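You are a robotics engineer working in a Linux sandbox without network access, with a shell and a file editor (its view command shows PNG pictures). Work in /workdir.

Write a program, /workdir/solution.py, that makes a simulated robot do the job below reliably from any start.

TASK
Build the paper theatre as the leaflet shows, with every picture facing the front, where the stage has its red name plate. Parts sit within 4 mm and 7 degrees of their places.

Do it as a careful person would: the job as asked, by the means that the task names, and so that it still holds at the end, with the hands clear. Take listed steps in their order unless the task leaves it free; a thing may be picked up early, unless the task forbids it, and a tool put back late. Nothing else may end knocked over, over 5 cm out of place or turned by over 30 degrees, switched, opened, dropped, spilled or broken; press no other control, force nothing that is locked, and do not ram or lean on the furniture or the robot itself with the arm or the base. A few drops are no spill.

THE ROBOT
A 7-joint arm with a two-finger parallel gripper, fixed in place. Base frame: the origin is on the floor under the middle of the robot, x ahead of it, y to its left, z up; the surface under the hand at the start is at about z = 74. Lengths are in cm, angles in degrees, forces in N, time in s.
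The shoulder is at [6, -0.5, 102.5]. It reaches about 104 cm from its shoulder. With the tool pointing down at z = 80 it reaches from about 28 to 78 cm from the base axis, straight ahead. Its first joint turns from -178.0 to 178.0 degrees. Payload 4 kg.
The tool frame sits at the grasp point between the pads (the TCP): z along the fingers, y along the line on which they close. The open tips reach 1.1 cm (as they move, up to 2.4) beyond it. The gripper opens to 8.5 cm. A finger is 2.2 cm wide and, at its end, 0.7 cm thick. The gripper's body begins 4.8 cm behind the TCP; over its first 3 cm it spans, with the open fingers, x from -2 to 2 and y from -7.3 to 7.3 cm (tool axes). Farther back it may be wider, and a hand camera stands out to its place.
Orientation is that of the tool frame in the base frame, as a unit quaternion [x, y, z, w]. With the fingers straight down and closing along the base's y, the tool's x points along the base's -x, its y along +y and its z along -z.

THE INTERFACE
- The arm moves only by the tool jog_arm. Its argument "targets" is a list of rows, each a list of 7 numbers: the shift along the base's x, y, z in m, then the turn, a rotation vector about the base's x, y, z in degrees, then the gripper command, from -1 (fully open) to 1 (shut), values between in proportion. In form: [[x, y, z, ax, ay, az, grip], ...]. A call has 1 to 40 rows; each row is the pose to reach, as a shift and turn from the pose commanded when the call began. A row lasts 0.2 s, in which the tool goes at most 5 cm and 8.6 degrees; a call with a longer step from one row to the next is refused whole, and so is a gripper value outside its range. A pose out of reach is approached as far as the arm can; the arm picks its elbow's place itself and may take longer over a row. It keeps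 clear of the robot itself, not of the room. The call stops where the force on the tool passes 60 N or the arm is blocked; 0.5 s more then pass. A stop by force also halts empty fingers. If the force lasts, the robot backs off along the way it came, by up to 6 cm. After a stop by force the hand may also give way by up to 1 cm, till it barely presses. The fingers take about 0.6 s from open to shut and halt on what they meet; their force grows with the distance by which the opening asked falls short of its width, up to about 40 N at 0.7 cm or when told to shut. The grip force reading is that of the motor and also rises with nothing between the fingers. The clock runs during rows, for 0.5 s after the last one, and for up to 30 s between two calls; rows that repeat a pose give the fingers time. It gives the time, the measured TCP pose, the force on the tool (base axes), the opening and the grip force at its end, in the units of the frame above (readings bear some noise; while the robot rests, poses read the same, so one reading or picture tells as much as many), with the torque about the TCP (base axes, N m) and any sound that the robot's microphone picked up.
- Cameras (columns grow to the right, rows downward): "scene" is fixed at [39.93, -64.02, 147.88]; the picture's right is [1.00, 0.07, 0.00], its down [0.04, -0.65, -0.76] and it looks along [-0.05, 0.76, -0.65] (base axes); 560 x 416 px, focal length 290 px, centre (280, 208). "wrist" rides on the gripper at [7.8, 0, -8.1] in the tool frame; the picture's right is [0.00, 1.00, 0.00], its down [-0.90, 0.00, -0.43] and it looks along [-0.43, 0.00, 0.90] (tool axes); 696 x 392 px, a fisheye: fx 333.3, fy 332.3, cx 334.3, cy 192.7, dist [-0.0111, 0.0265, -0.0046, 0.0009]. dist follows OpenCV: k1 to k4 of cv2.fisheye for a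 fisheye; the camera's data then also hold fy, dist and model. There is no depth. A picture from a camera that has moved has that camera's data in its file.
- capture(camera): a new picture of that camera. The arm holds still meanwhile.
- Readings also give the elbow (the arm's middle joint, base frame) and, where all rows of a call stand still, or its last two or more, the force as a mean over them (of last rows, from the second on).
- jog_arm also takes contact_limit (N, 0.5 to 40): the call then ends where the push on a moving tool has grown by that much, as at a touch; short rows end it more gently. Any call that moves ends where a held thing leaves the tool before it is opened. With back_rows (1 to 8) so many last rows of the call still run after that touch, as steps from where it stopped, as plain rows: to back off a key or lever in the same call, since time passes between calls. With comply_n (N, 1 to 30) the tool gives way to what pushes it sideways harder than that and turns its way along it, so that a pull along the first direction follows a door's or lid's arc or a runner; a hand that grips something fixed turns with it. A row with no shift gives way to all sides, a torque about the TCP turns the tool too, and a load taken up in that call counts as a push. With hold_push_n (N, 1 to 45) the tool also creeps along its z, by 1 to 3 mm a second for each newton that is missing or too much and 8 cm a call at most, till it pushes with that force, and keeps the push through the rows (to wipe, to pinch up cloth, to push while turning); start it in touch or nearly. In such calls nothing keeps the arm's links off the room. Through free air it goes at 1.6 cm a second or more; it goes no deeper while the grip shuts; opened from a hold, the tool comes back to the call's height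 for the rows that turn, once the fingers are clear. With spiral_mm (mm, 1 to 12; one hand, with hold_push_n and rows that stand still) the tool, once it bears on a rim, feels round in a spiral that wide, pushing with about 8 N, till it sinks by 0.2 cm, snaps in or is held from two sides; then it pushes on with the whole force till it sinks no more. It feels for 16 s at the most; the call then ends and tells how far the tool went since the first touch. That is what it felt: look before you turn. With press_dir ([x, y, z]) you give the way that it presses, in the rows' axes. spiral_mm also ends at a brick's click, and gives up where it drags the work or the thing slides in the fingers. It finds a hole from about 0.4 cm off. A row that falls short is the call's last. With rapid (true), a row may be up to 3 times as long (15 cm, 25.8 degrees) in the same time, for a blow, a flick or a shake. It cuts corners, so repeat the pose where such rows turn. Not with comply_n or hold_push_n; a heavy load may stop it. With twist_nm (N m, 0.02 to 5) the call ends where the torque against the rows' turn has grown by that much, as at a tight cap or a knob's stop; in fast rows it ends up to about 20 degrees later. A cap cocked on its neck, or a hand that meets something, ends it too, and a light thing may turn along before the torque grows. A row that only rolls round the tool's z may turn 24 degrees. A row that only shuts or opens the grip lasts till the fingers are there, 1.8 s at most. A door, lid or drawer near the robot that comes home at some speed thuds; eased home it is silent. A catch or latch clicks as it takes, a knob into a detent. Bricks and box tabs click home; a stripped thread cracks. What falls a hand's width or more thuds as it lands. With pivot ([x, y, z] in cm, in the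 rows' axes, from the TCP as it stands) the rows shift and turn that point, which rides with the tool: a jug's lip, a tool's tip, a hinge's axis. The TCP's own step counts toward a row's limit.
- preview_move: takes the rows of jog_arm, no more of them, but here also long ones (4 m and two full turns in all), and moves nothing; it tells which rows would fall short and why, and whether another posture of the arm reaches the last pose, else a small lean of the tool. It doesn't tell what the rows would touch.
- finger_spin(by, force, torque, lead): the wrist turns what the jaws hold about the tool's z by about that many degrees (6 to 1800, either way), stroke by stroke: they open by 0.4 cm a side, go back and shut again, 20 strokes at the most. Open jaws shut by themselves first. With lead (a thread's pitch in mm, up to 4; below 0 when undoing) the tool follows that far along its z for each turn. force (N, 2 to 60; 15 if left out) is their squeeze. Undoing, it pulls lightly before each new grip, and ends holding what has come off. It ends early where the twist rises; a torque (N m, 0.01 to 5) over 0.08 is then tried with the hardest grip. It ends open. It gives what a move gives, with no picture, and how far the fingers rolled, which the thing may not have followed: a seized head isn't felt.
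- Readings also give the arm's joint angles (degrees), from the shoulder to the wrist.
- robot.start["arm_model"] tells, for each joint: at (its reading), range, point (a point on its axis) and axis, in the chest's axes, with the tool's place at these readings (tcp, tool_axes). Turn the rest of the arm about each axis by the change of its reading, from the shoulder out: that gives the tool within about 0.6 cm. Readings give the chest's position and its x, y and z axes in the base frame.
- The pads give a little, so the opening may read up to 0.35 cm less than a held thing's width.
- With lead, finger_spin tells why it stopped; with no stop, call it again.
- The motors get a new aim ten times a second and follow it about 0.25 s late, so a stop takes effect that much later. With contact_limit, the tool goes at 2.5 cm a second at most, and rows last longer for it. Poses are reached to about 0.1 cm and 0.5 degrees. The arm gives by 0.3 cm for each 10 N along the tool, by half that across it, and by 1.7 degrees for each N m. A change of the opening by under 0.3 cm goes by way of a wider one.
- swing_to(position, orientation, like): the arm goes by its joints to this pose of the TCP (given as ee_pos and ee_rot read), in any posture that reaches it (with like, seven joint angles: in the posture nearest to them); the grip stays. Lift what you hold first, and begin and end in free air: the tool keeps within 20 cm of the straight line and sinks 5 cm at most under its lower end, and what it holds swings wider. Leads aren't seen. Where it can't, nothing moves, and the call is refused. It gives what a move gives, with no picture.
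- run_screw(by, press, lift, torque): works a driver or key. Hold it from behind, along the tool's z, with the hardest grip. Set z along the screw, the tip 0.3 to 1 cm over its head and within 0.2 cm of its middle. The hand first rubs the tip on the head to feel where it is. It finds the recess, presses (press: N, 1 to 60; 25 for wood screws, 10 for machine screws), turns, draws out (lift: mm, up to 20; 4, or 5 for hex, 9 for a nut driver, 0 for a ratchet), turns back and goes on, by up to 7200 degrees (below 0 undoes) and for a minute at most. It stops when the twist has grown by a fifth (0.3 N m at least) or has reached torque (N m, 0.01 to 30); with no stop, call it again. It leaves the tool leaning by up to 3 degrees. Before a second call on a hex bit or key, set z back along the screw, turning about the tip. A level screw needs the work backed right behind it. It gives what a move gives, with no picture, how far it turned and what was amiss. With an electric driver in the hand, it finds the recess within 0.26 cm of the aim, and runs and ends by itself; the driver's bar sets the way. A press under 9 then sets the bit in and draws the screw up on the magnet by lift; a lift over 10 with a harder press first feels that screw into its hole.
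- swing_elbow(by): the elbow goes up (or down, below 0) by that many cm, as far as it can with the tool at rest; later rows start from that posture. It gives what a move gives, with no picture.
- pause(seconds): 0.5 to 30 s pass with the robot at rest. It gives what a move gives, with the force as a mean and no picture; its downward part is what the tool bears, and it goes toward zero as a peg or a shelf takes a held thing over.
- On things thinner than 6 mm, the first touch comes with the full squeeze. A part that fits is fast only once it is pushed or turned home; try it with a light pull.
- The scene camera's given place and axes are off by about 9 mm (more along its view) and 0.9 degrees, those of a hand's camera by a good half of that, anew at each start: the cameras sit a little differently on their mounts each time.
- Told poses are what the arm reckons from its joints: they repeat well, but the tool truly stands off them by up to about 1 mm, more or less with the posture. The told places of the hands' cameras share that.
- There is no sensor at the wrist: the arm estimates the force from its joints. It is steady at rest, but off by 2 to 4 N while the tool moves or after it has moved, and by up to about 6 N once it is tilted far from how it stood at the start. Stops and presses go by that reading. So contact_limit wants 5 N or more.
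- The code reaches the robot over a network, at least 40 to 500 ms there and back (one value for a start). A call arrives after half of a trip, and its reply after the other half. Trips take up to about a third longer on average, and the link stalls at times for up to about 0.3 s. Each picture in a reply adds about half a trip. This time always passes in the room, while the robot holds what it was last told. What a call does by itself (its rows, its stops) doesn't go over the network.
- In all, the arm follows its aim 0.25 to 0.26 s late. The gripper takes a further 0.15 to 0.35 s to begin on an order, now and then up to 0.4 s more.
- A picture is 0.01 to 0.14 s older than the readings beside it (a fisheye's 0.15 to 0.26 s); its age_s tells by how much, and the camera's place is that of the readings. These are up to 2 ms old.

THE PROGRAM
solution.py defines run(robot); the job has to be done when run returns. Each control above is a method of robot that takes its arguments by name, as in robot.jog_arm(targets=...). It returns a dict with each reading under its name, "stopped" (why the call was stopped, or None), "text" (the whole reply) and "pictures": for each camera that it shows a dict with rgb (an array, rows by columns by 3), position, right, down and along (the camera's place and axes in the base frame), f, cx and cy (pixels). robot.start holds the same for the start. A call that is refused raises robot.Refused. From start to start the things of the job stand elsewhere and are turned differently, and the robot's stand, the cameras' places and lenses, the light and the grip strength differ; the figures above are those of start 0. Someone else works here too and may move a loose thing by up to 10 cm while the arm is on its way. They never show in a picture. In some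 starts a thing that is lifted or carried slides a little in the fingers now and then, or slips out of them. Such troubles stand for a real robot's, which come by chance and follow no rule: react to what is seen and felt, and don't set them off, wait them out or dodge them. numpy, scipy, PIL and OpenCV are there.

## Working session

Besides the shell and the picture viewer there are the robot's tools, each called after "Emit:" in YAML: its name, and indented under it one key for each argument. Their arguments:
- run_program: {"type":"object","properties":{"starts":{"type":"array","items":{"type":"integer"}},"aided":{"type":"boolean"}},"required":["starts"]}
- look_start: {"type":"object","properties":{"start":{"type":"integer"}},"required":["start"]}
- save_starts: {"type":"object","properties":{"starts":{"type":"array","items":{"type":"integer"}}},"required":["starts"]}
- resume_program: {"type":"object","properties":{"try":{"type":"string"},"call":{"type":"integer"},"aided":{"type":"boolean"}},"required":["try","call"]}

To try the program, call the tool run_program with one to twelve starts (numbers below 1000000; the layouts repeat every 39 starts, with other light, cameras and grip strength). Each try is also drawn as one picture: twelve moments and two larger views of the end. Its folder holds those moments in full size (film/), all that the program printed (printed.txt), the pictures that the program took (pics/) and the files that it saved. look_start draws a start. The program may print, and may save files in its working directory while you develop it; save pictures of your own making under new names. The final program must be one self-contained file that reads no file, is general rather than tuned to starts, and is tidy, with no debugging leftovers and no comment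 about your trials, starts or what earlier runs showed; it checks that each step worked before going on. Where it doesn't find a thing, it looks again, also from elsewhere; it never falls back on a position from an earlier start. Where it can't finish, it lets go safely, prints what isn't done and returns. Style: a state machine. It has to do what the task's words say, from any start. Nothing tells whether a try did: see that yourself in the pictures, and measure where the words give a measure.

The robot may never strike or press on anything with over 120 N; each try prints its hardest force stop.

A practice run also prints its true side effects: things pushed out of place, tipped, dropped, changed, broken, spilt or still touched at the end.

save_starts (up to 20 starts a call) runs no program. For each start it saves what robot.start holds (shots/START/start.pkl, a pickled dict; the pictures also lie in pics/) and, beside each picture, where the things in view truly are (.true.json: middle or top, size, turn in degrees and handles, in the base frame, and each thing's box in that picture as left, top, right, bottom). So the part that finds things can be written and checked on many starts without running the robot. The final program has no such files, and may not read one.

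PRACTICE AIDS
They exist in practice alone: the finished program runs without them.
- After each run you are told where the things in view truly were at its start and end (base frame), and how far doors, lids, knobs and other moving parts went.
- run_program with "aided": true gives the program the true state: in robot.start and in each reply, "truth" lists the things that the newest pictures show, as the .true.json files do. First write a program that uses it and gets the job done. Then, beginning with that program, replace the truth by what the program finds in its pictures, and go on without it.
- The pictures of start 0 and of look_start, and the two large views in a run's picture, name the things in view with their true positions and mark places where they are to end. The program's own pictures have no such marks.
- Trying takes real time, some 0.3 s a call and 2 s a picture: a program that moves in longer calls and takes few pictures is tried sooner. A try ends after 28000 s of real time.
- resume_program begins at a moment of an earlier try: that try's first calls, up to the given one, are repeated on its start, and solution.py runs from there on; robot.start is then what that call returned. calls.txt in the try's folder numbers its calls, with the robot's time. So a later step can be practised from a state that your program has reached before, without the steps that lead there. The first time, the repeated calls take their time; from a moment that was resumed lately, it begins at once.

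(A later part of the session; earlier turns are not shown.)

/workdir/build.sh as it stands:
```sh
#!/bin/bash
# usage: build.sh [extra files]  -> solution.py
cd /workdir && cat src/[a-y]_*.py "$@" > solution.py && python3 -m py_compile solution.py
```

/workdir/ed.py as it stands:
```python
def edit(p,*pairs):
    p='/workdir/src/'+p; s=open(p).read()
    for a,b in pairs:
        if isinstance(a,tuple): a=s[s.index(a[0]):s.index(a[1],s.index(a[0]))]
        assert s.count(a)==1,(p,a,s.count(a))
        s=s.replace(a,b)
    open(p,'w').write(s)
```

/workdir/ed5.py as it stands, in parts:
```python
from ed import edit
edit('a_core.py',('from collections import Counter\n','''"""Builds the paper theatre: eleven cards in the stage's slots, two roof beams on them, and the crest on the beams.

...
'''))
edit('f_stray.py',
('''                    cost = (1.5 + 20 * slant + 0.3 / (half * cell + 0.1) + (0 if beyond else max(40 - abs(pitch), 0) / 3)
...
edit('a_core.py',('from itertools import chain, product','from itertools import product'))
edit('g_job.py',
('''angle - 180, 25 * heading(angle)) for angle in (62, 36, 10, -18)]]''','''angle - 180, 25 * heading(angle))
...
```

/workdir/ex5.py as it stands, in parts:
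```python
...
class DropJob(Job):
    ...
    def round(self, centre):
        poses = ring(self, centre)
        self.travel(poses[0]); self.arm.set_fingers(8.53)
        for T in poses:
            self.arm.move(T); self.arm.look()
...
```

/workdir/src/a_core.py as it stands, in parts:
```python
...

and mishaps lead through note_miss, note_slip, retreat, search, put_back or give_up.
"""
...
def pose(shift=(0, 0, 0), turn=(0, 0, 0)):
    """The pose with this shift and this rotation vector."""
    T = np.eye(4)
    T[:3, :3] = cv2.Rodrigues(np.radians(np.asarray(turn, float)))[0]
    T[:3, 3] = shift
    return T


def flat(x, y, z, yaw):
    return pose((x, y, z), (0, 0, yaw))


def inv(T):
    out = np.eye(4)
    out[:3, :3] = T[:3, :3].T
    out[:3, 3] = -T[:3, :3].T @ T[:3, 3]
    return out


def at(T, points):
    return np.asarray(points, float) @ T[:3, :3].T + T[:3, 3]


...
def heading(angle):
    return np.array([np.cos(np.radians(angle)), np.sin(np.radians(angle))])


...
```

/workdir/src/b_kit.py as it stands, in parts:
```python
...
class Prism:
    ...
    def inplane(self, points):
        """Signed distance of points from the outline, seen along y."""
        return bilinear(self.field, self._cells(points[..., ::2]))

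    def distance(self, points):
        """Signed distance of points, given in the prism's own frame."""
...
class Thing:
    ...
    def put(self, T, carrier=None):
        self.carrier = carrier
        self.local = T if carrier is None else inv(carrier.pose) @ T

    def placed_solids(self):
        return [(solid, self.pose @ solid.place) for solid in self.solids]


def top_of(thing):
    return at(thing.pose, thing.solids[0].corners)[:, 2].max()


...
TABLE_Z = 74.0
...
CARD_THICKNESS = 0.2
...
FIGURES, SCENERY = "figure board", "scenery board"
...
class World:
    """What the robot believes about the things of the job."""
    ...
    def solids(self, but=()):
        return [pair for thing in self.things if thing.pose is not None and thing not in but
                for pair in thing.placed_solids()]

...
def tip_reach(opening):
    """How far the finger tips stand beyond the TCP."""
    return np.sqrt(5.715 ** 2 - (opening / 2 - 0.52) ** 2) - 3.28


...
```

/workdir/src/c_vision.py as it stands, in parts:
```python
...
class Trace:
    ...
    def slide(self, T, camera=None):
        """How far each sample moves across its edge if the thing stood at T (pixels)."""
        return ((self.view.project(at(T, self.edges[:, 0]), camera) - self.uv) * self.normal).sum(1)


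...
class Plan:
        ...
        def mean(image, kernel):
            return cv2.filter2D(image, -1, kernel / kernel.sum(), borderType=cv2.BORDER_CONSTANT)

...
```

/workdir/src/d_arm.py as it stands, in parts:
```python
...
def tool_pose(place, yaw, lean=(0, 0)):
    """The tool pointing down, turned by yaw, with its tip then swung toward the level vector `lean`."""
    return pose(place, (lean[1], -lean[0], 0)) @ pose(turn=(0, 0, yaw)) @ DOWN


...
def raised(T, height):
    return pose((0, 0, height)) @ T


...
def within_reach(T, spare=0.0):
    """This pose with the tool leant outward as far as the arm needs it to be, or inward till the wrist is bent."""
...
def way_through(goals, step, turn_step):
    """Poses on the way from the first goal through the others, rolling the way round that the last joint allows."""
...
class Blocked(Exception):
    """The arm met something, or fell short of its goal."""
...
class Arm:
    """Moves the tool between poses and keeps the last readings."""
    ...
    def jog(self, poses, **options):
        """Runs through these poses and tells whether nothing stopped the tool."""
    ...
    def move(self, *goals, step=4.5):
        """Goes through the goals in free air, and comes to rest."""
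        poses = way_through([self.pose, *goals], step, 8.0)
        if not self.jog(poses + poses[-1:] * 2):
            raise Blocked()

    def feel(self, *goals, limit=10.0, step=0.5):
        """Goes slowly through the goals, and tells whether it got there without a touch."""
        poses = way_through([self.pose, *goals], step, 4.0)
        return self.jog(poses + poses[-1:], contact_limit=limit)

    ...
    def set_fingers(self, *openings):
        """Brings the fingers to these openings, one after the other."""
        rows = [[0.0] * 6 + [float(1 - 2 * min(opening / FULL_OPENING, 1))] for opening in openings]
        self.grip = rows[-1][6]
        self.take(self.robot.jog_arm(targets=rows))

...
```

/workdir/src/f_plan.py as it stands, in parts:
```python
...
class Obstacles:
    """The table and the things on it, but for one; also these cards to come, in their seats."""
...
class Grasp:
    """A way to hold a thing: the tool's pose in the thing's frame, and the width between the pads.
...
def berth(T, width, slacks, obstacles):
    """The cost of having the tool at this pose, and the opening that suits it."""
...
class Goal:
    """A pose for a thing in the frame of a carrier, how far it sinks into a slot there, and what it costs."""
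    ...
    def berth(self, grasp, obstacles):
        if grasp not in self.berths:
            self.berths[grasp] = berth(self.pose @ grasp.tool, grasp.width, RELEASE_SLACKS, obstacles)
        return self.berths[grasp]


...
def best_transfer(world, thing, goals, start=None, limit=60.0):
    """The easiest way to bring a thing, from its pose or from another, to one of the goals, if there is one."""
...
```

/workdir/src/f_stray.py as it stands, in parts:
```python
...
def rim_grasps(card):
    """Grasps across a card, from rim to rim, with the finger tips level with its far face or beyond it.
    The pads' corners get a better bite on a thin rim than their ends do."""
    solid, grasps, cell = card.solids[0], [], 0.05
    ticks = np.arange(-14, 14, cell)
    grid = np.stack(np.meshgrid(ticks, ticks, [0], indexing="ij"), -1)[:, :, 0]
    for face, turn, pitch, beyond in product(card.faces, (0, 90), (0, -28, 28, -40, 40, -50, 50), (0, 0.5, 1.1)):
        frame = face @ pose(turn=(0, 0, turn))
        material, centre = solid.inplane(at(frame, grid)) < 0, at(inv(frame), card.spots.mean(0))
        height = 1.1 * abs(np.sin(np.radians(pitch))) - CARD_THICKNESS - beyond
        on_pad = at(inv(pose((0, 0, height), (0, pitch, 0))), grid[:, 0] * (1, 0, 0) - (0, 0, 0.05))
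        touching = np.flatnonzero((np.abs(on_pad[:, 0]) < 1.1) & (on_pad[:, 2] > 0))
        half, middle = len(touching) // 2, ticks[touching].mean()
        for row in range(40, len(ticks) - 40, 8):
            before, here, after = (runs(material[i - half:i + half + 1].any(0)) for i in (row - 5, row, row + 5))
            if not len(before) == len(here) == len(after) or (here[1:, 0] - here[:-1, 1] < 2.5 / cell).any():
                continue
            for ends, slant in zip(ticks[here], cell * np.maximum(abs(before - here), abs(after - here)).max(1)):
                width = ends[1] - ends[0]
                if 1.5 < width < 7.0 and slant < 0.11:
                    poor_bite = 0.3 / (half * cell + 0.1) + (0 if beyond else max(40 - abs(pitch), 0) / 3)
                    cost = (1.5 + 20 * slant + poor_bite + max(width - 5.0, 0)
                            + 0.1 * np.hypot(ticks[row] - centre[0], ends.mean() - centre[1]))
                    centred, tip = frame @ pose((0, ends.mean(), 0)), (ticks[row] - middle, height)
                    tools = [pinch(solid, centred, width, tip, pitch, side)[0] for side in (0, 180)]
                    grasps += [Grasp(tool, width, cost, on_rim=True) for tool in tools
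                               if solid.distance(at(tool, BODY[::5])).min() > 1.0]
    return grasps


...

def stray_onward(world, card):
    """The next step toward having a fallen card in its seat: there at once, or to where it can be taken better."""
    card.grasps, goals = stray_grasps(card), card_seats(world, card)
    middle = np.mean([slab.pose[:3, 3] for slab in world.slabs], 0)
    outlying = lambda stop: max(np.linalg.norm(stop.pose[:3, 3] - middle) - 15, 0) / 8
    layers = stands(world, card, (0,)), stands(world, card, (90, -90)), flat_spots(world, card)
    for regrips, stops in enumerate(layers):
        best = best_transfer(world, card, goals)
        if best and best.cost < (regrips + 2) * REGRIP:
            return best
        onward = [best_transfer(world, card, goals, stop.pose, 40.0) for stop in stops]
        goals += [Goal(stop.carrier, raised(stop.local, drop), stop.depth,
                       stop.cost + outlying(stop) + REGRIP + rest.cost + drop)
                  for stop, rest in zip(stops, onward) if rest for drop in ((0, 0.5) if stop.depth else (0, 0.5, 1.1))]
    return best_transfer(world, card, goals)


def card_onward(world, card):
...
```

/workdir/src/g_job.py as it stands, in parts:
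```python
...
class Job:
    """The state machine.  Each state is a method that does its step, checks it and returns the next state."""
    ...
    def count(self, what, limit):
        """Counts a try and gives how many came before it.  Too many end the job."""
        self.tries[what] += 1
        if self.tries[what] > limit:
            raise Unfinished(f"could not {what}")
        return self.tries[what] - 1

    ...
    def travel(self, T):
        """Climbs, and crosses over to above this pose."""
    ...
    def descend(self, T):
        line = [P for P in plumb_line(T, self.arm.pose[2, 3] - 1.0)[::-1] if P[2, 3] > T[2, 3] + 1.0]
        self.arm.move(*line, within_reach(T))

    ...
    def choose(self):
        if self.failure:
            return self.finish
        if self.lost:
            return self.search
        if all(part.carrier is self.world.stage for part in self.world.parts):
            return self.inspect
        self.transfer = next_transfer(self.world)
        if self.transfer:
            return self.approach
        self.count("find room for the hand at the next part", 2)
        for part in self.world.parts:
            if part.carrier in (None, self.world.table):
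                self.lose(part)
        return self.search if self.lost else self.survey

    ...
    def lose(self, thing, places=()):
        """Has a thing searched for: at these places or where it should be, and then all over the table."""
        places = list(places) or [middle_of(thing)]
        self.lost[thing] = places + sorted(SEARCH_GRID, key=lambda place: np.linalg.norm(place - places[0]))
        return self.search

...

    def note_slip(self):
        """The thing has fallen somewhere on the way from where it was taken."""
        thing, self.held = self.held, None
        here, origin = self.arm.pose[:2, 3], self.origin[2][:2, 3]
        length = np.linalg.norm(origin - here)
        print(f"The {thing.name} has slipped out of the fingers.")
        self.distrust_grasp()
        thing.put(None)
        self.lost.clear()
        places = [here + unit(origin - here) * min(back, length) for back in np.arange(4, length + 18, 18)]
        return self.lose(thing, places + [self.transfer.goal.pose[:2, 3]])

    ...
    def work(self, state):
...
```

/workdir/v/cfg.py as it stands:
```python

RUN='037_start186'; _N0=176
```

View /workdir/v/a.png

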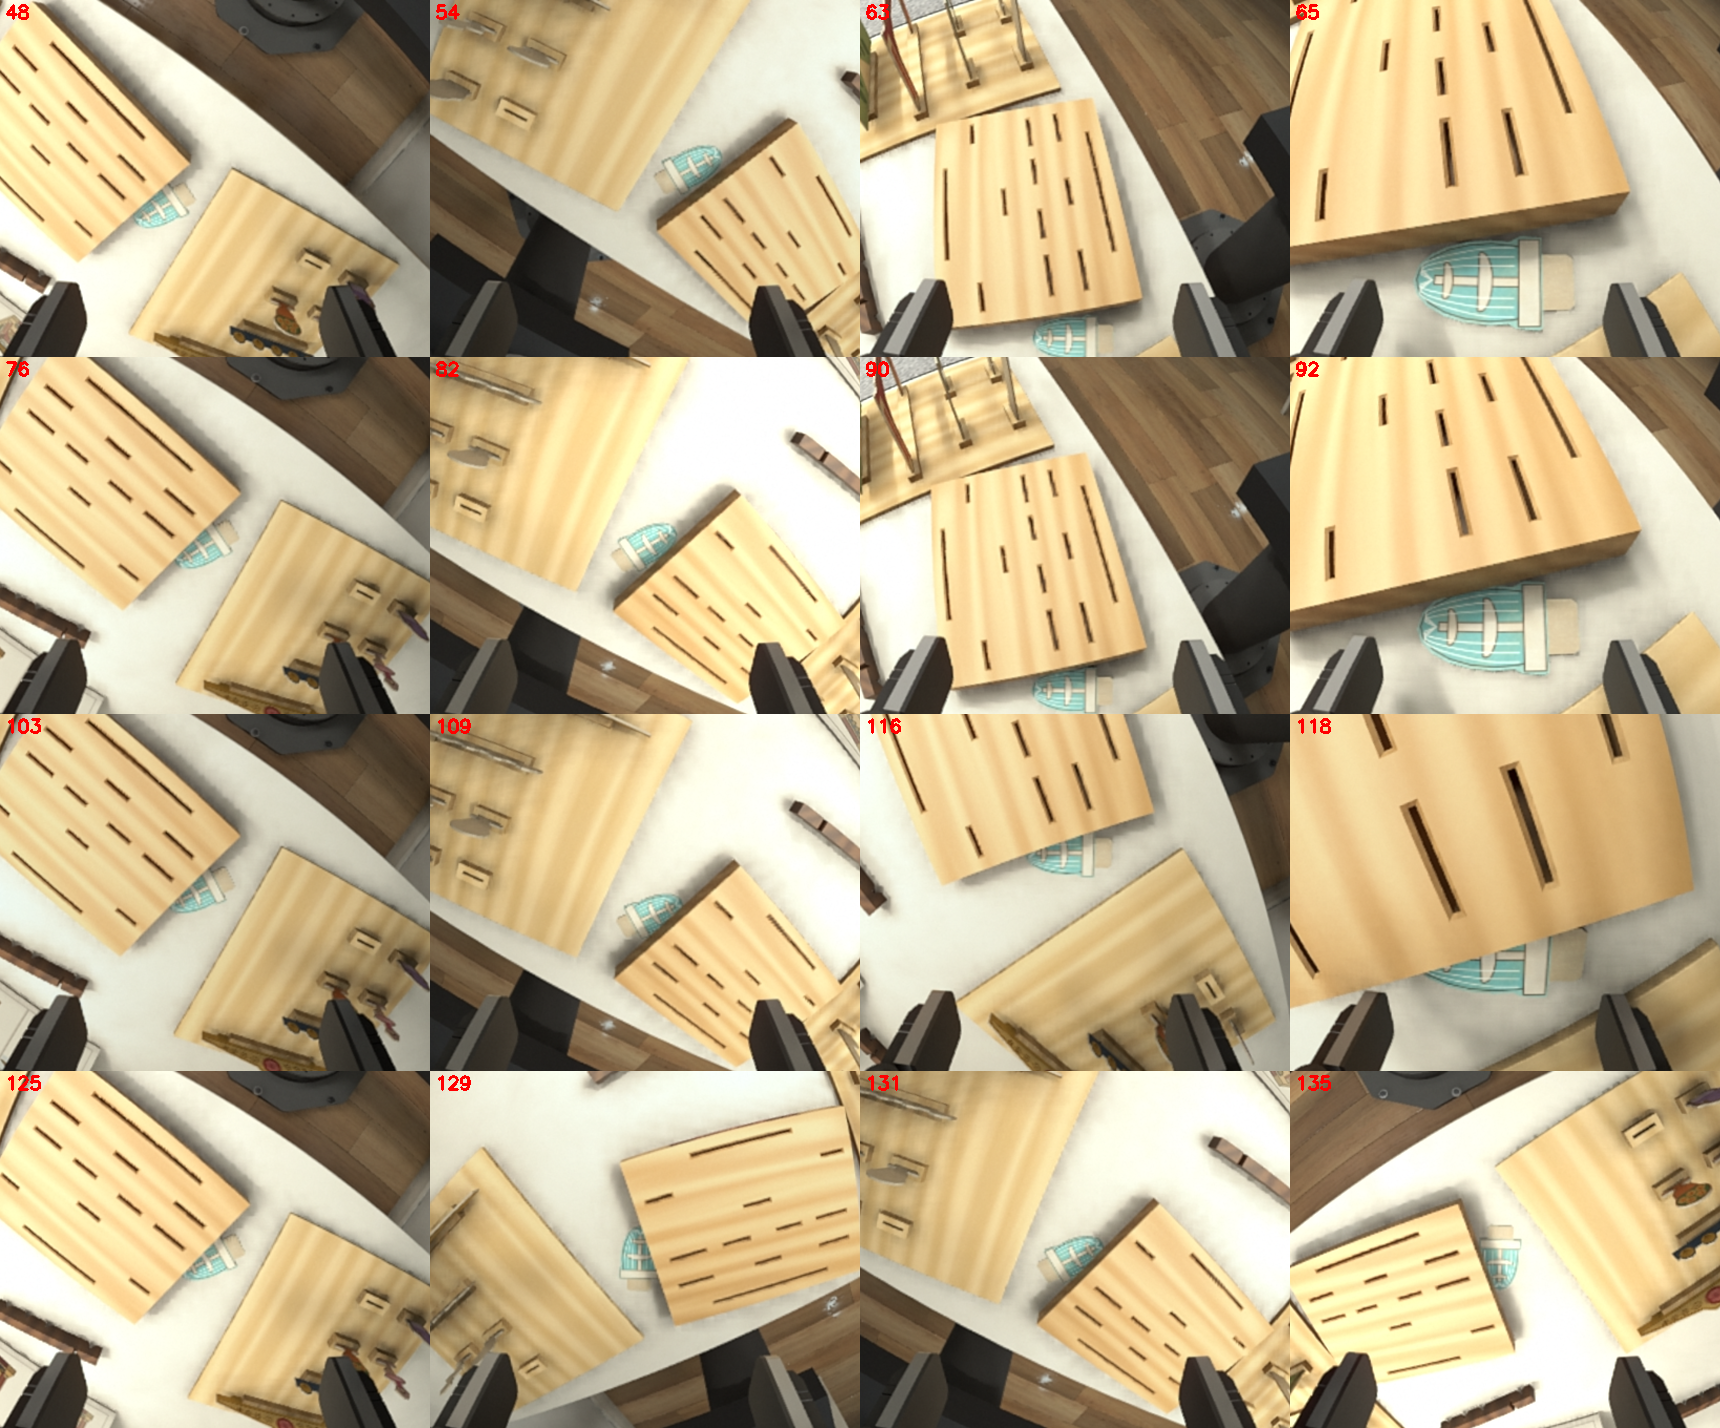

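```bash
cd /workdir && cat > ex13.py <<'E'

def run(robot):
    arm = Arm(robot); arm.set_fingers(0)
    def truth():
        t = [t for t in robot.capture(camera='wrist')['truth'] if t['name'].startswith(('fountain', 'theatre'))]
        print([(x['centre'], x.get('turn'), x.get('tilt')) for x in t]); return np.array([x for x in t if x['name'][0] == 'f'][0]['centre'])
    arm.move(raised(arm.pose, 2), tool_pose((46, 3, 92), -100))
    c = truth()
    for way, push in (((3, 0.8, 0), None), ((3, 0.5, 0), 4), ((-2, 0, 0), 8)):
        T = tool_pose((c[0], c[1] + 0.3, 74.2 + 2.4), -100)
        arm.move(raised(T, 2)); arm.feel(raised(T, -0.6), limit=6.0, step=0.25)
        print('touch', arm.pose[:3, 3].round(2), arm.reading['ft_force'])
        poses = way_through([arm.pose, pose(way) @ arm.pose], 0.5, 4)
        ok = arm.jog(poses + poses[-1:], **({'hold_push_n': push} if push else {'contact_limit': 15}))
        print(ok, arm.pose[:3, 3].round(2), arm.reading['ft_force'])
        arm.move(raised(arm.pose, 1.5), raised(arm.pose, 8), step=1.5); c = truth()
E
./build.sh ex13.py
```

```text
(no output)
```

Emit:
resume_program:
  try: "045_start200"
  call: 47
  aided: true

```text
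start 200: the program ran to its end; ended at 160 s after 18 calls; force stops 0; side effects: none; picture: runs/046_start200/film.png
truly, at the start (base frame, cm): theatre stage middle [46.2, -11.0, 75.3], turned 79.0 degrees; fountain figure middle [41.1, 18.1, 78.2], turned -82.0 degrees; armchair figure middle [40.2, 24.4, 78.0], turned -82.0 degrees; flower urn figure middle [47.1, 18.9, 78.0], turned -82.0 degrees; dancer figure middle [46.2, 25.2, 78.7], turned -82.0 degrees; footlight strip middle [52.6, 22.9, 76.7], turned -82.0 degrees; garden backdrop middle [61.1, -36.0, 81.2], turned -90.0 degrees; tree wing middle [47.6, -30.9, 81.0], turned -90.0 degrees; tree wing middle [47.6, -41.1, 81.0], turned -90.0 degrees; column wing middle [40.8, -30.3, 81.0], turned -90.0 degrees; column wing middle [40.8, -41.7, 81.0], turned -90.0 degrees; stage arch middle [54.2, -36.0, 81.2], turned -90.0 degrees; roof beam middle [79.3, 13.5, 75.1], turned -2.0 degrees; roof beam middle [64.4, -11.1, 75.1], turned -175.0 degrees; roof crest middle [59.6, 19.7, 77.2], turned -82.0 degrees; scenery board middle [51.0, -36.0, 74.9], turned -90.0 degrees
truly, at the end (base frame, cm): theatre stage middle [46.2, -11.0, 75.3], turned 79.0 degrees; fountain figure middle [46.8, 2.1, 74.1], turned -111.0 degrees; armchair figure middle [40.2, 24.4, 78.0], turned -82.0 degrees; flower urn figure middle [47.0, 18.9, 78.0], turned -82.0 degrees; dancer figure middle [46.2, 25.2, 78.7], turned -82.0 degrees; footlight strip middle [52.5, 22.9, 76.7], turned -82.0 degrees; garden backdrop middle [61.1, -36.0, 81.2], turned -90.0 degrees; tree wing middle [47.6, -30.9, 81.0], turned -90.0 degrees; tree wing middle [47.6, -41.1, 81.0], turned -90.0 degrees; column wing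 middle [40.8, -30.3, 81.0], turned -90.0 degrees; column wing middle [40.8, -41.7, 81.0], turned -90.0 degrees; stage arch middle [54.2, -36.0, 81.2], turned -90.0 degrees; roof beam middle [79.3, 13.5, 75.1], turned -2.0 degrees; roof beam middle [64.4, -11.1, 75.1], turned -175.0 degrees; roof crest middle [59.6, 19.6, 77.2], turned -82.0 degrees; figure board middle [49.7, 18.3, 74.9], turned -82.0 degrees
[([46.2, -11.0, 75.3], None, 0), ([46.2, 1.7, 74.1], None, 90)]
touch [46.25  2.04 76.52] [-0.5, 0.3, 0.5]
True [49.22  2.83 76.53] [-2.1, -0.4, -1.4]
[([46.2, -11.0, 75.3], None, 0), ([46.2, 1.7, 74.1], None, 90)]
touch [46.19  2.   76.53] [-0.3, 1.4, 0.9]
True [49.14  2.51 76.51] [-3.1, -0.6, 4.4]
[([46.2, -11.0, 75.3], None, 0), ([48.3, 2.1, 74.1], None, 90)]
touch [48.3   2.44 76.5 ] [-0.3, -0.6, -0.6]
True [46.8   2.44 76.48] [3.5, -0.2, 9.2]
[([46.2, -11.0, 75.3], None, 0), ([46.8, 2.1, 74.1], None, 90)]
```

```bash
cd /workdir && cp -r src src_v10 && cat > ed6.py <<'E'
from ed import edit
edit('f_stray.py',
('+ max(width - 5.0, 0)\n','+ 2.5 * max(width - 5.0, 0)\n'),
('''def stray_onward(world, card):
''','''class Slide(Transfer):
    """A card that lies flat is drawn along its ground, under the shut finger tips."""

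    COST = 3.0

    def __init__(self, world, card, tool, end, cost):
        super().__init__(card, Grasp(inv(card.pose) @ tool, 0.0, 0.0), Goal(world.table, end), (0.0, 0.0), cost)


def footing(world, card):
    """The outline of the ground that a card lies flat on, if it does.  The table is known only between the things."""
    centre = at(card.pose, card.spots.mean(0))
    level = centre[2] - CARD_THICKNESS / 2
    grounds = [[slab] for slab in world.slabs if abs(top_of(slab) - level) < 0.2]
    grounds += [[*world.slabs, world.leaflet]] if level < TABLE_Z + 0.2 else []
    for things in grounds if abs(card.pose[2, 1]) > 0.999 else ():
        corners = np.concatenate([at(T, solid.corners) for thing in things for solid, T in thing.placed_solids()])
        hull = cv2.convexHull(corners[corners[:, 2] < level + 2.0, :2].astype(np.float32))
        if len(things) > 1 or cv2.pointPolygonTest(hull, centre[:2], False) > 0:
            return hull
    return None


def free_shifts(world, card, ground):
    """Level shifts that leave a flat card on its ground and take it into nothing, the roomiest first."""
    centre, outline = at(card.pose, card.spots.mean(0)), at(card.pose, card.outline[::3, 0])
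    walls = [(solid, inv(T)) for solid, T in world.solids(but=[card]) if at(T, solid.corners)[:, 2].max() > centre[2]]
    inside = lambda shift: cv2.pointPolygonTest(ground, (centre + shift)[:2], True)
    lengths, found = np.arange(0, 13, 0.5), []
    for angle in range(0, 360, 15):
        shifts = np.outer(lengths, (*heading(angle), 0))
        gaps = np.min([solid.distance(at(back, outline + shifts[:, None])) for solid, back in walls], axis=0)
        free = np.logical_and.accumulate((gaps > np.minimum(gaps[0] - 0.1, 0.3)).all(1))
        found += [(np.minimum(gap, 4.0).mean() + min(gap.min(), 3.0) - 0.05 * length, shift)
                  for length, shift, gap in zip(lengths[free], shifts[free], gaps[free])
                  if length > 1 and inside(shift) > min(inside(0), 1.2)]
    kept = []
    for _, shift in sorted(found, key=lambda pair: -pair[0]):
        if all(np.linalg.norm(shift - other) > 3.0 for other in kept):
            kept.append(shift)
    return kept[:8]


def pressing(world, card, shift):
    """The tool's pose with the shut finger tips on a flat card, where they can go with it all through a shift."""
    obstacles, spots = Obstacles(world, card), card.spots[card.solids[0].inplane(card.spots) < -0.55]
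    spots = spots[np.argsort(np.linalg.norm(spots - card.spots.mean(0), axis=1))][::1 + len(spots) // 12]
    best, least = None, np.inf
    for (rank, spot), yaw in product(enumerate(at(card.pose, spots)), range(0, 360, 30)):
        T = within_reach(tool_pose(spot + shift / 2 + (0, 0, tip_reach(0)), yaw), 0.6)
        T[:3, 3] = spot - tip_reach(0) * T[:3, 2] + (0, 0, CARD_THICKNESS / 2 + 1.1 * np.linalg.norm(T[:2, 2]))
        cost = 0.4 * rank
        for share in np.linspace(0, 1, int(np.linalg.norm(shift) / 1.5) + 2):
            if cost < least:
                cost = max(cost, 0.4 * rank + berth(pose(share * shift) @ T, 0.0, [(0.0, 0.0)], obstacles)[0])
        if cost < least:
            best, least = T, cost
    return best


def best_slide(world, card, goals, limit):
    """A slide after which a flat card gets to one of the goals for less than this cost in all, if there is one."""
    ground, best = footing(world, card), None
    for shift in free_shifts(world, card, ground) if ground is not None else ():
        tool, end = pressing(world, card, shift), pose(shift) @ card.pose
        onward = tool is not None and best_transfer(world, card, goals, end, limit - Slide.COST)
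        if onward:
            best, limit = Slide(world, card, tool, end, onward.cost + Slide.COST), onward.cost + Slide.COST - 0.5
    return best


def stray_onward(world, card):
'''),
('''if rest for drop in ((0, 0.5) if stop.depth else (0, 0.5, 1.1))]
    return best_transfer(world, card, goals)
''','''if rest for drop in ((0, 0.5) if stop.depth else (0, 0.5, 1.1))]
    best = best_transfer(world, card, goals)
    return best_slide(world, card, goals, best.cost if best else 60.0) or best
'''))
edit('g_job.py',
('''        if self.transfer:
            return self.approach
''','''        if self.transfer:
            return self.slide if isinstance(self.transfer, Slide) else self.approach
'''),
('''    def note_slip(self):''','''    def slide(self):
        """Draws a flat card to where the fingers have room round it, and has it looked at anew."""
        arm, card, goal, tool = self.arm, self.transfer.thing, self.transfer.goal, self.transfer.grasp.tool
        self.count(f"slide the {card.name} free", 6)
        print(f"Sliding the {card.name} to where it can be gripped.")
        T = card.pose @ tool
        self.travel(T)
        arm.set_fingers(0)
        self.descend(raised(T, 4.0))
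        if arm.feel(raised(T, 1.0), raised(T, -0.6), limit=6.0, step=0.35) or arm.pose[2, 3] > T[2, 3] + 0.5:
            raise Blocked()
        way = way_through([arm.pose, pose(goal.pose[:3, 3] - card.pose[:3, 3]) @ arm.pose], 0.5, 4.0)
        arm.jog([arm.pose] * 4 + way + way[-1:], hold_push_n=6.0, press_dir=[0, 0, -1])
        arm.move(raised(arm.pose, 1.5), step=0.7)
        card.put(goal.pose, goal.carrier)
        return self.lose(card)

    def note_slip(self):'''))
edit('a_core.py',('retreat, search, put_back','retreat, search, slide, put_back'))
E
python3 ed6.py && cat > ex14.py <<'E'

class OneJob(Job):
    begun = False
    def choose(self):
        thing = self.world.card[NAME]
        if not self.begun:
            self.begun = True; thing.put(None); return self.lose(thing, [np.array(PLACE)])
        if not self.lost and not self.failure and thing.carrier is self.world.stage: print('OK'); return self.finish
        t0 = _time.process_time(); state = Job.choose(self); tr = self.transfer
        if state in (self.approach, self.slide):
            if tr.thing is not thing: print('FAIL no plan'); return self.finish
            print('{%s %s w%.1f c%.0f %.0fs}' % ('seat' if tr.goal.final else tr.goal.carrier.name[:3], 'rim' * tr.grasp.on_rim, tr.grasp.width, tr.cost, _time.process_time() - t0), end='')
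            if state == self.slide: print(thing.pose[:3, 3].round(1), tr.goal.pose[:3, 3].round(1))
        return state
def run(robot):
    job = OneJob(robot); job.work(job.survey)
E
printf "\nNAME='fountain'; PLACE=(46,2); _N0=47\n" > v/cfg.py && ./build.sh v/cfg.py ex14.py z_dev.py && export OMP_NUM_THREADS=1 OPENBLAS_NUM_THREADS=1 && cat > t78.py <<'E'
from t20 import *
import time
W=World(); W.stage.put(flat(46.2,-11,74,79)); W.boards[FIGURES].put(flat(49.7,18.3,74,-82)); W.boards[SCENERY].put(flat(51,-36,74,-90)); W.leaflet.put(flat(70,-12,74,-90))
W.beams[0].put(flat(79.3,13.5,75.1,88)); W.beams[1].put(flat(64.4,-11.1,75.1,-85))
c=W.cards[0]
for x,y,yaw in ((46.2,1.7,-111),(46.7,0.7,-110))[int(sys.argv[1]):][:1]:
    T=flat(x,y,74.1,yaw)@pose(turn=(-90,0,0))@pose((0,0,-3.44)); c.put(T,W.table); print(T[:3,2].round(2))
    t=time.time(); tr=stray_onward(W,c); print(time.time()-t,tr and (type(tr).__name__,tr.cost,tr.grasp.width,tr.goal.pose[:3,3]-T[:3,3]),flush=True)
    if isinstance(tr,Slide):
        c.put(tr.goal.pose,W.table); t=time.time(); tr=stray_onward(W,c); print(time.time()-t,tr and (type(tr).__name__,tr.cost,tr.grasp.width,tr.goal.carrier.name))
E
(timeout 200 python3 t78.py 0 > v/p1.txt 2>&1 & timeout 200 python3 t78.py 1 > v/p2.txt 2>&1; wait); cat v/p1.txt v/p2.txt
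```

```text
[ 0.93 -0.36  0.  ]
27.50838017463684 ('Slide', np.float64(14.068196645998684), 0.0, array([9., 0., 0.]))
0.3957972526550293 ('Transfer', np.float64(11.068196645998684), np.float64(3.800000000000054), 'stage')
[ 0.94 -0.34  0.  ]
27.653878450393677 ('Slide', np.float64(10.006496273184533), 0.0, array([8.693, 2.329, 0.   ]))
0.4642329216003418 ('Transfer', np.float64(7.006496273184533), np.float64(3.800000000000054), 'stage')
```

```bash
cd /workdir && ls && cat v/cfg.py && cat ex14.py && wc -l src/*.py && cat build.sh
```

```text
__pycache__
auto.py
beams.pkl
build.sh
cal.pkl
cards_rect.pkl
chk.py
dev.py
drops.py
ed.py
ed1.py
ed2.py
ed3.py
ed4.py
ed5.py
ed6.py
ex1.py
ex10.py
ex11.py
ex12.py
ex13.py
ex14.py
ex2.py
ex3.py
ex4.py
ex5.py
ex6.py
ex7.py
ex8.py
ex9.py
explib.py
final_v1.py
geo.py
last.py
leaf.pkl
pc.py
pics
rest.py
rings.py
rs.sh
runs
shots
solution.py
src
src_v1
src_v10
src_v2
src_v3
src_v4
src_v5
src_v6
src_v7
src_v8
src_v9
start0
strays.pkl
sub.py
t1.py
t10.py
t11.py
t12.py
t13.py
t14.py
t15.py
t16.py
t17.py
t18.py
t19.py
t2.py
t20.py
t21.py
t22.py
t23.py
t24.py
t25.py
t26.py
t27.py
t28.py
t29.py
t3.py
t30.py
t31.py
t32.py
t33.py
t34.py
t35.py
t36.py
t37.py
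t38.py
t39.py
t4.py
t40.py
t41.py
t42.py
t43.py
t44.py
t45.py
t46.py
t47.py
t48.py
t49.py
t5.py
t50.py
t51.py
t52.py
t53.py
t54.py
t55.py
t56.py
t57.py
t58.py
t59.py
t6.py
t60.py
t61.py
t62.py
t63.py
t64.py
t65.py
t66.py
t67.py
t68.py
t69.py
t7.py
t70.py
t71.py
t72.py
t73.py
t74.py
t75.py
t76.py
t77.py
t78.py
t8.py
t9.py
t_cal.py
t_cards.py
t_hold.py
tools_view.py
v
z_dev.py

NAME='fountain'; PLACE=(46,2); _N0=47

class OneJob(Job):
    begun = False
    def choose(self):
        thing = self.world.card[NAME]
        if not self.begun:
            self.begun = True; thing.put(None); return self.lose(thing, [np.array(PLACE)])
        if not self.lost and not self.failure and thing.carrier is self.world.stage: print('OK'); return self.finish
        t0 = _time.process_time(); state = Job.choose(self); tr = self.transfer
        if state in (self.approach, self.slide):
            if tr.thing is not thing: print('FAIL no plan'); return self.finish
            print('{%s %s w%.1f c%.0f %.0fs}' % ('seat' if tr.goal.final else tr.goal.carrier.name[:3], 'rim' * tr.grasp.on_rim, tr.grasp.width, tr.cost, _time.process_time() - t0), end='')
            if state == self.slide: print(thing.pose[:3, 3].round(1), tr.goal.pose[:3, 3].round(1))
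        return state
def run(robot):
    job = OneJob(robot); job.work(job.survey)
    80 src/a_core.py
   355 src/b_kit.py
   306 src/c_vision.py
   204 src/d_arm.py
   223 src/e_find.py
   256 src/e_stray.py
   343 src/f_plan.py
   228 src/f_stray.py
   630 src/g_job.py
  2625 total
#!/bin/bash
# usage: build.sh [extra files]  -> solution.py
cd /workdir && cat src/[a-y]_*.py "$@" > solution.py && python3 -m py_compile solution.py
```

Emit:
resume_program:
  try: "045_start200"
  call: 47
  aided: true

```text
start 200: the program ran to its end; ended at 576 s after 176 calls; force stops 0; side effects: none; picture: runs/047_start200/film.png
truly, at the start (base frame, cm): theatre stage middle [46.2, -11.0, 75.3], turned 79.0 degrees; fountain figure middle [41.1, 18.1, 78.2], turned -82.0 degrees; armchair figure middle [40.2, 24.4, 78.0], turned -82.0 degrees; flower urn figure middle [47.1, 18.9, 78.0], turned -82.0 degrees; dancer figure middle [46.2, 25.2, 78.7], turned -82.0 degrees; footlight strip middle [52.6, 22.9, 76.7], turned -82.0 degrees; garden backdrop middle [61.1, -36.0, 81.2], turned -90.0 degrees; tree wing middle [47.6, -30.9, 81.0], turned -90.0 degrees; tree wing middle [47.6, -41.1, 81.0], turned -90.0 degrees; column wing middle [40.8, -30.3, 81.0], turned -90.0 degrees; column wing middle [40.8, -41.7, 81.0], turned -90.0 degrees; stage arch middle [54.2, -36.0, 81.2], turned -90.0 degrees; roof beam middle [79.3, 13.5, 75.1], turned -2.0 degrees; roof beam middle [64.4, -11.1, 75.1], turned -175.0 degrees; roof crest middle [59.6, 19.7, 77.2], turned -82.0 degrees; scenery board middle [51.0, -36.0, 74.9], turned -90.0 degrees
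truly, at the end (base frame, cm): theatre stage middle [46.2, -11.0, 75.3], turned 79.0 degrees; fountain figure middle [42.1, -10.2, 78.7], turned 79.0 degrees; armchair figure middle [40.2, 24.4, 78.0], turned -82.0 degrees; flower urn figure middle [47.0, 18.9, 78.0], turned -82.0 degrees; dancer figure middle [46.2, 25.2, 78.7], turned -82.0 degrees; footlight strip middle [52.5, 22.9, 76.7], turned -82.0 degrees; garden backdrop middle [61.1, -36.0, 81.2], turned -90.0 degrees; tree wing middle [47.6, -30.9, 81.0], turned -90.0 degrees; tree wing middle [47.6, -41.1, 81.0], turned -90.0 degrees; column wing middle [40.8, -30.3, 81.0], turned -90.0 degrees; column wing middle [40.8, -41.7, 81.0], turned -90.0 degrees; stage arch middle [54.2, -36.0, 81.2], turned -90.0 degrees; roof beam middle [79.3, 13.5, 75.1], turned -2.0 degrees; roof beam middle [64.4, -11.1, 75.1], turned -175.0 degrees; roof crest middle [59.6, 19.6, 77.2], turned -82.0 degrees; scenery board middle [51.0, -36.0, 74.9], turned -90.0 degrees
s{tab  w0.0 c14 29s}[42.9  2.9 74.1] [51.9  2.9 74.1]
Sliding the fountain to where it can be gripped.
s{tab rim w7.0 c22 22s}[127 lift fountain LEFT]The fountain has slipped out of the fingers.
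s{tab rim w7.0 c24 27s}s{seat rim w3.8 c6 1s}sOK
The theatre is built.
clock 576.3 cpu 155 calls 176
```

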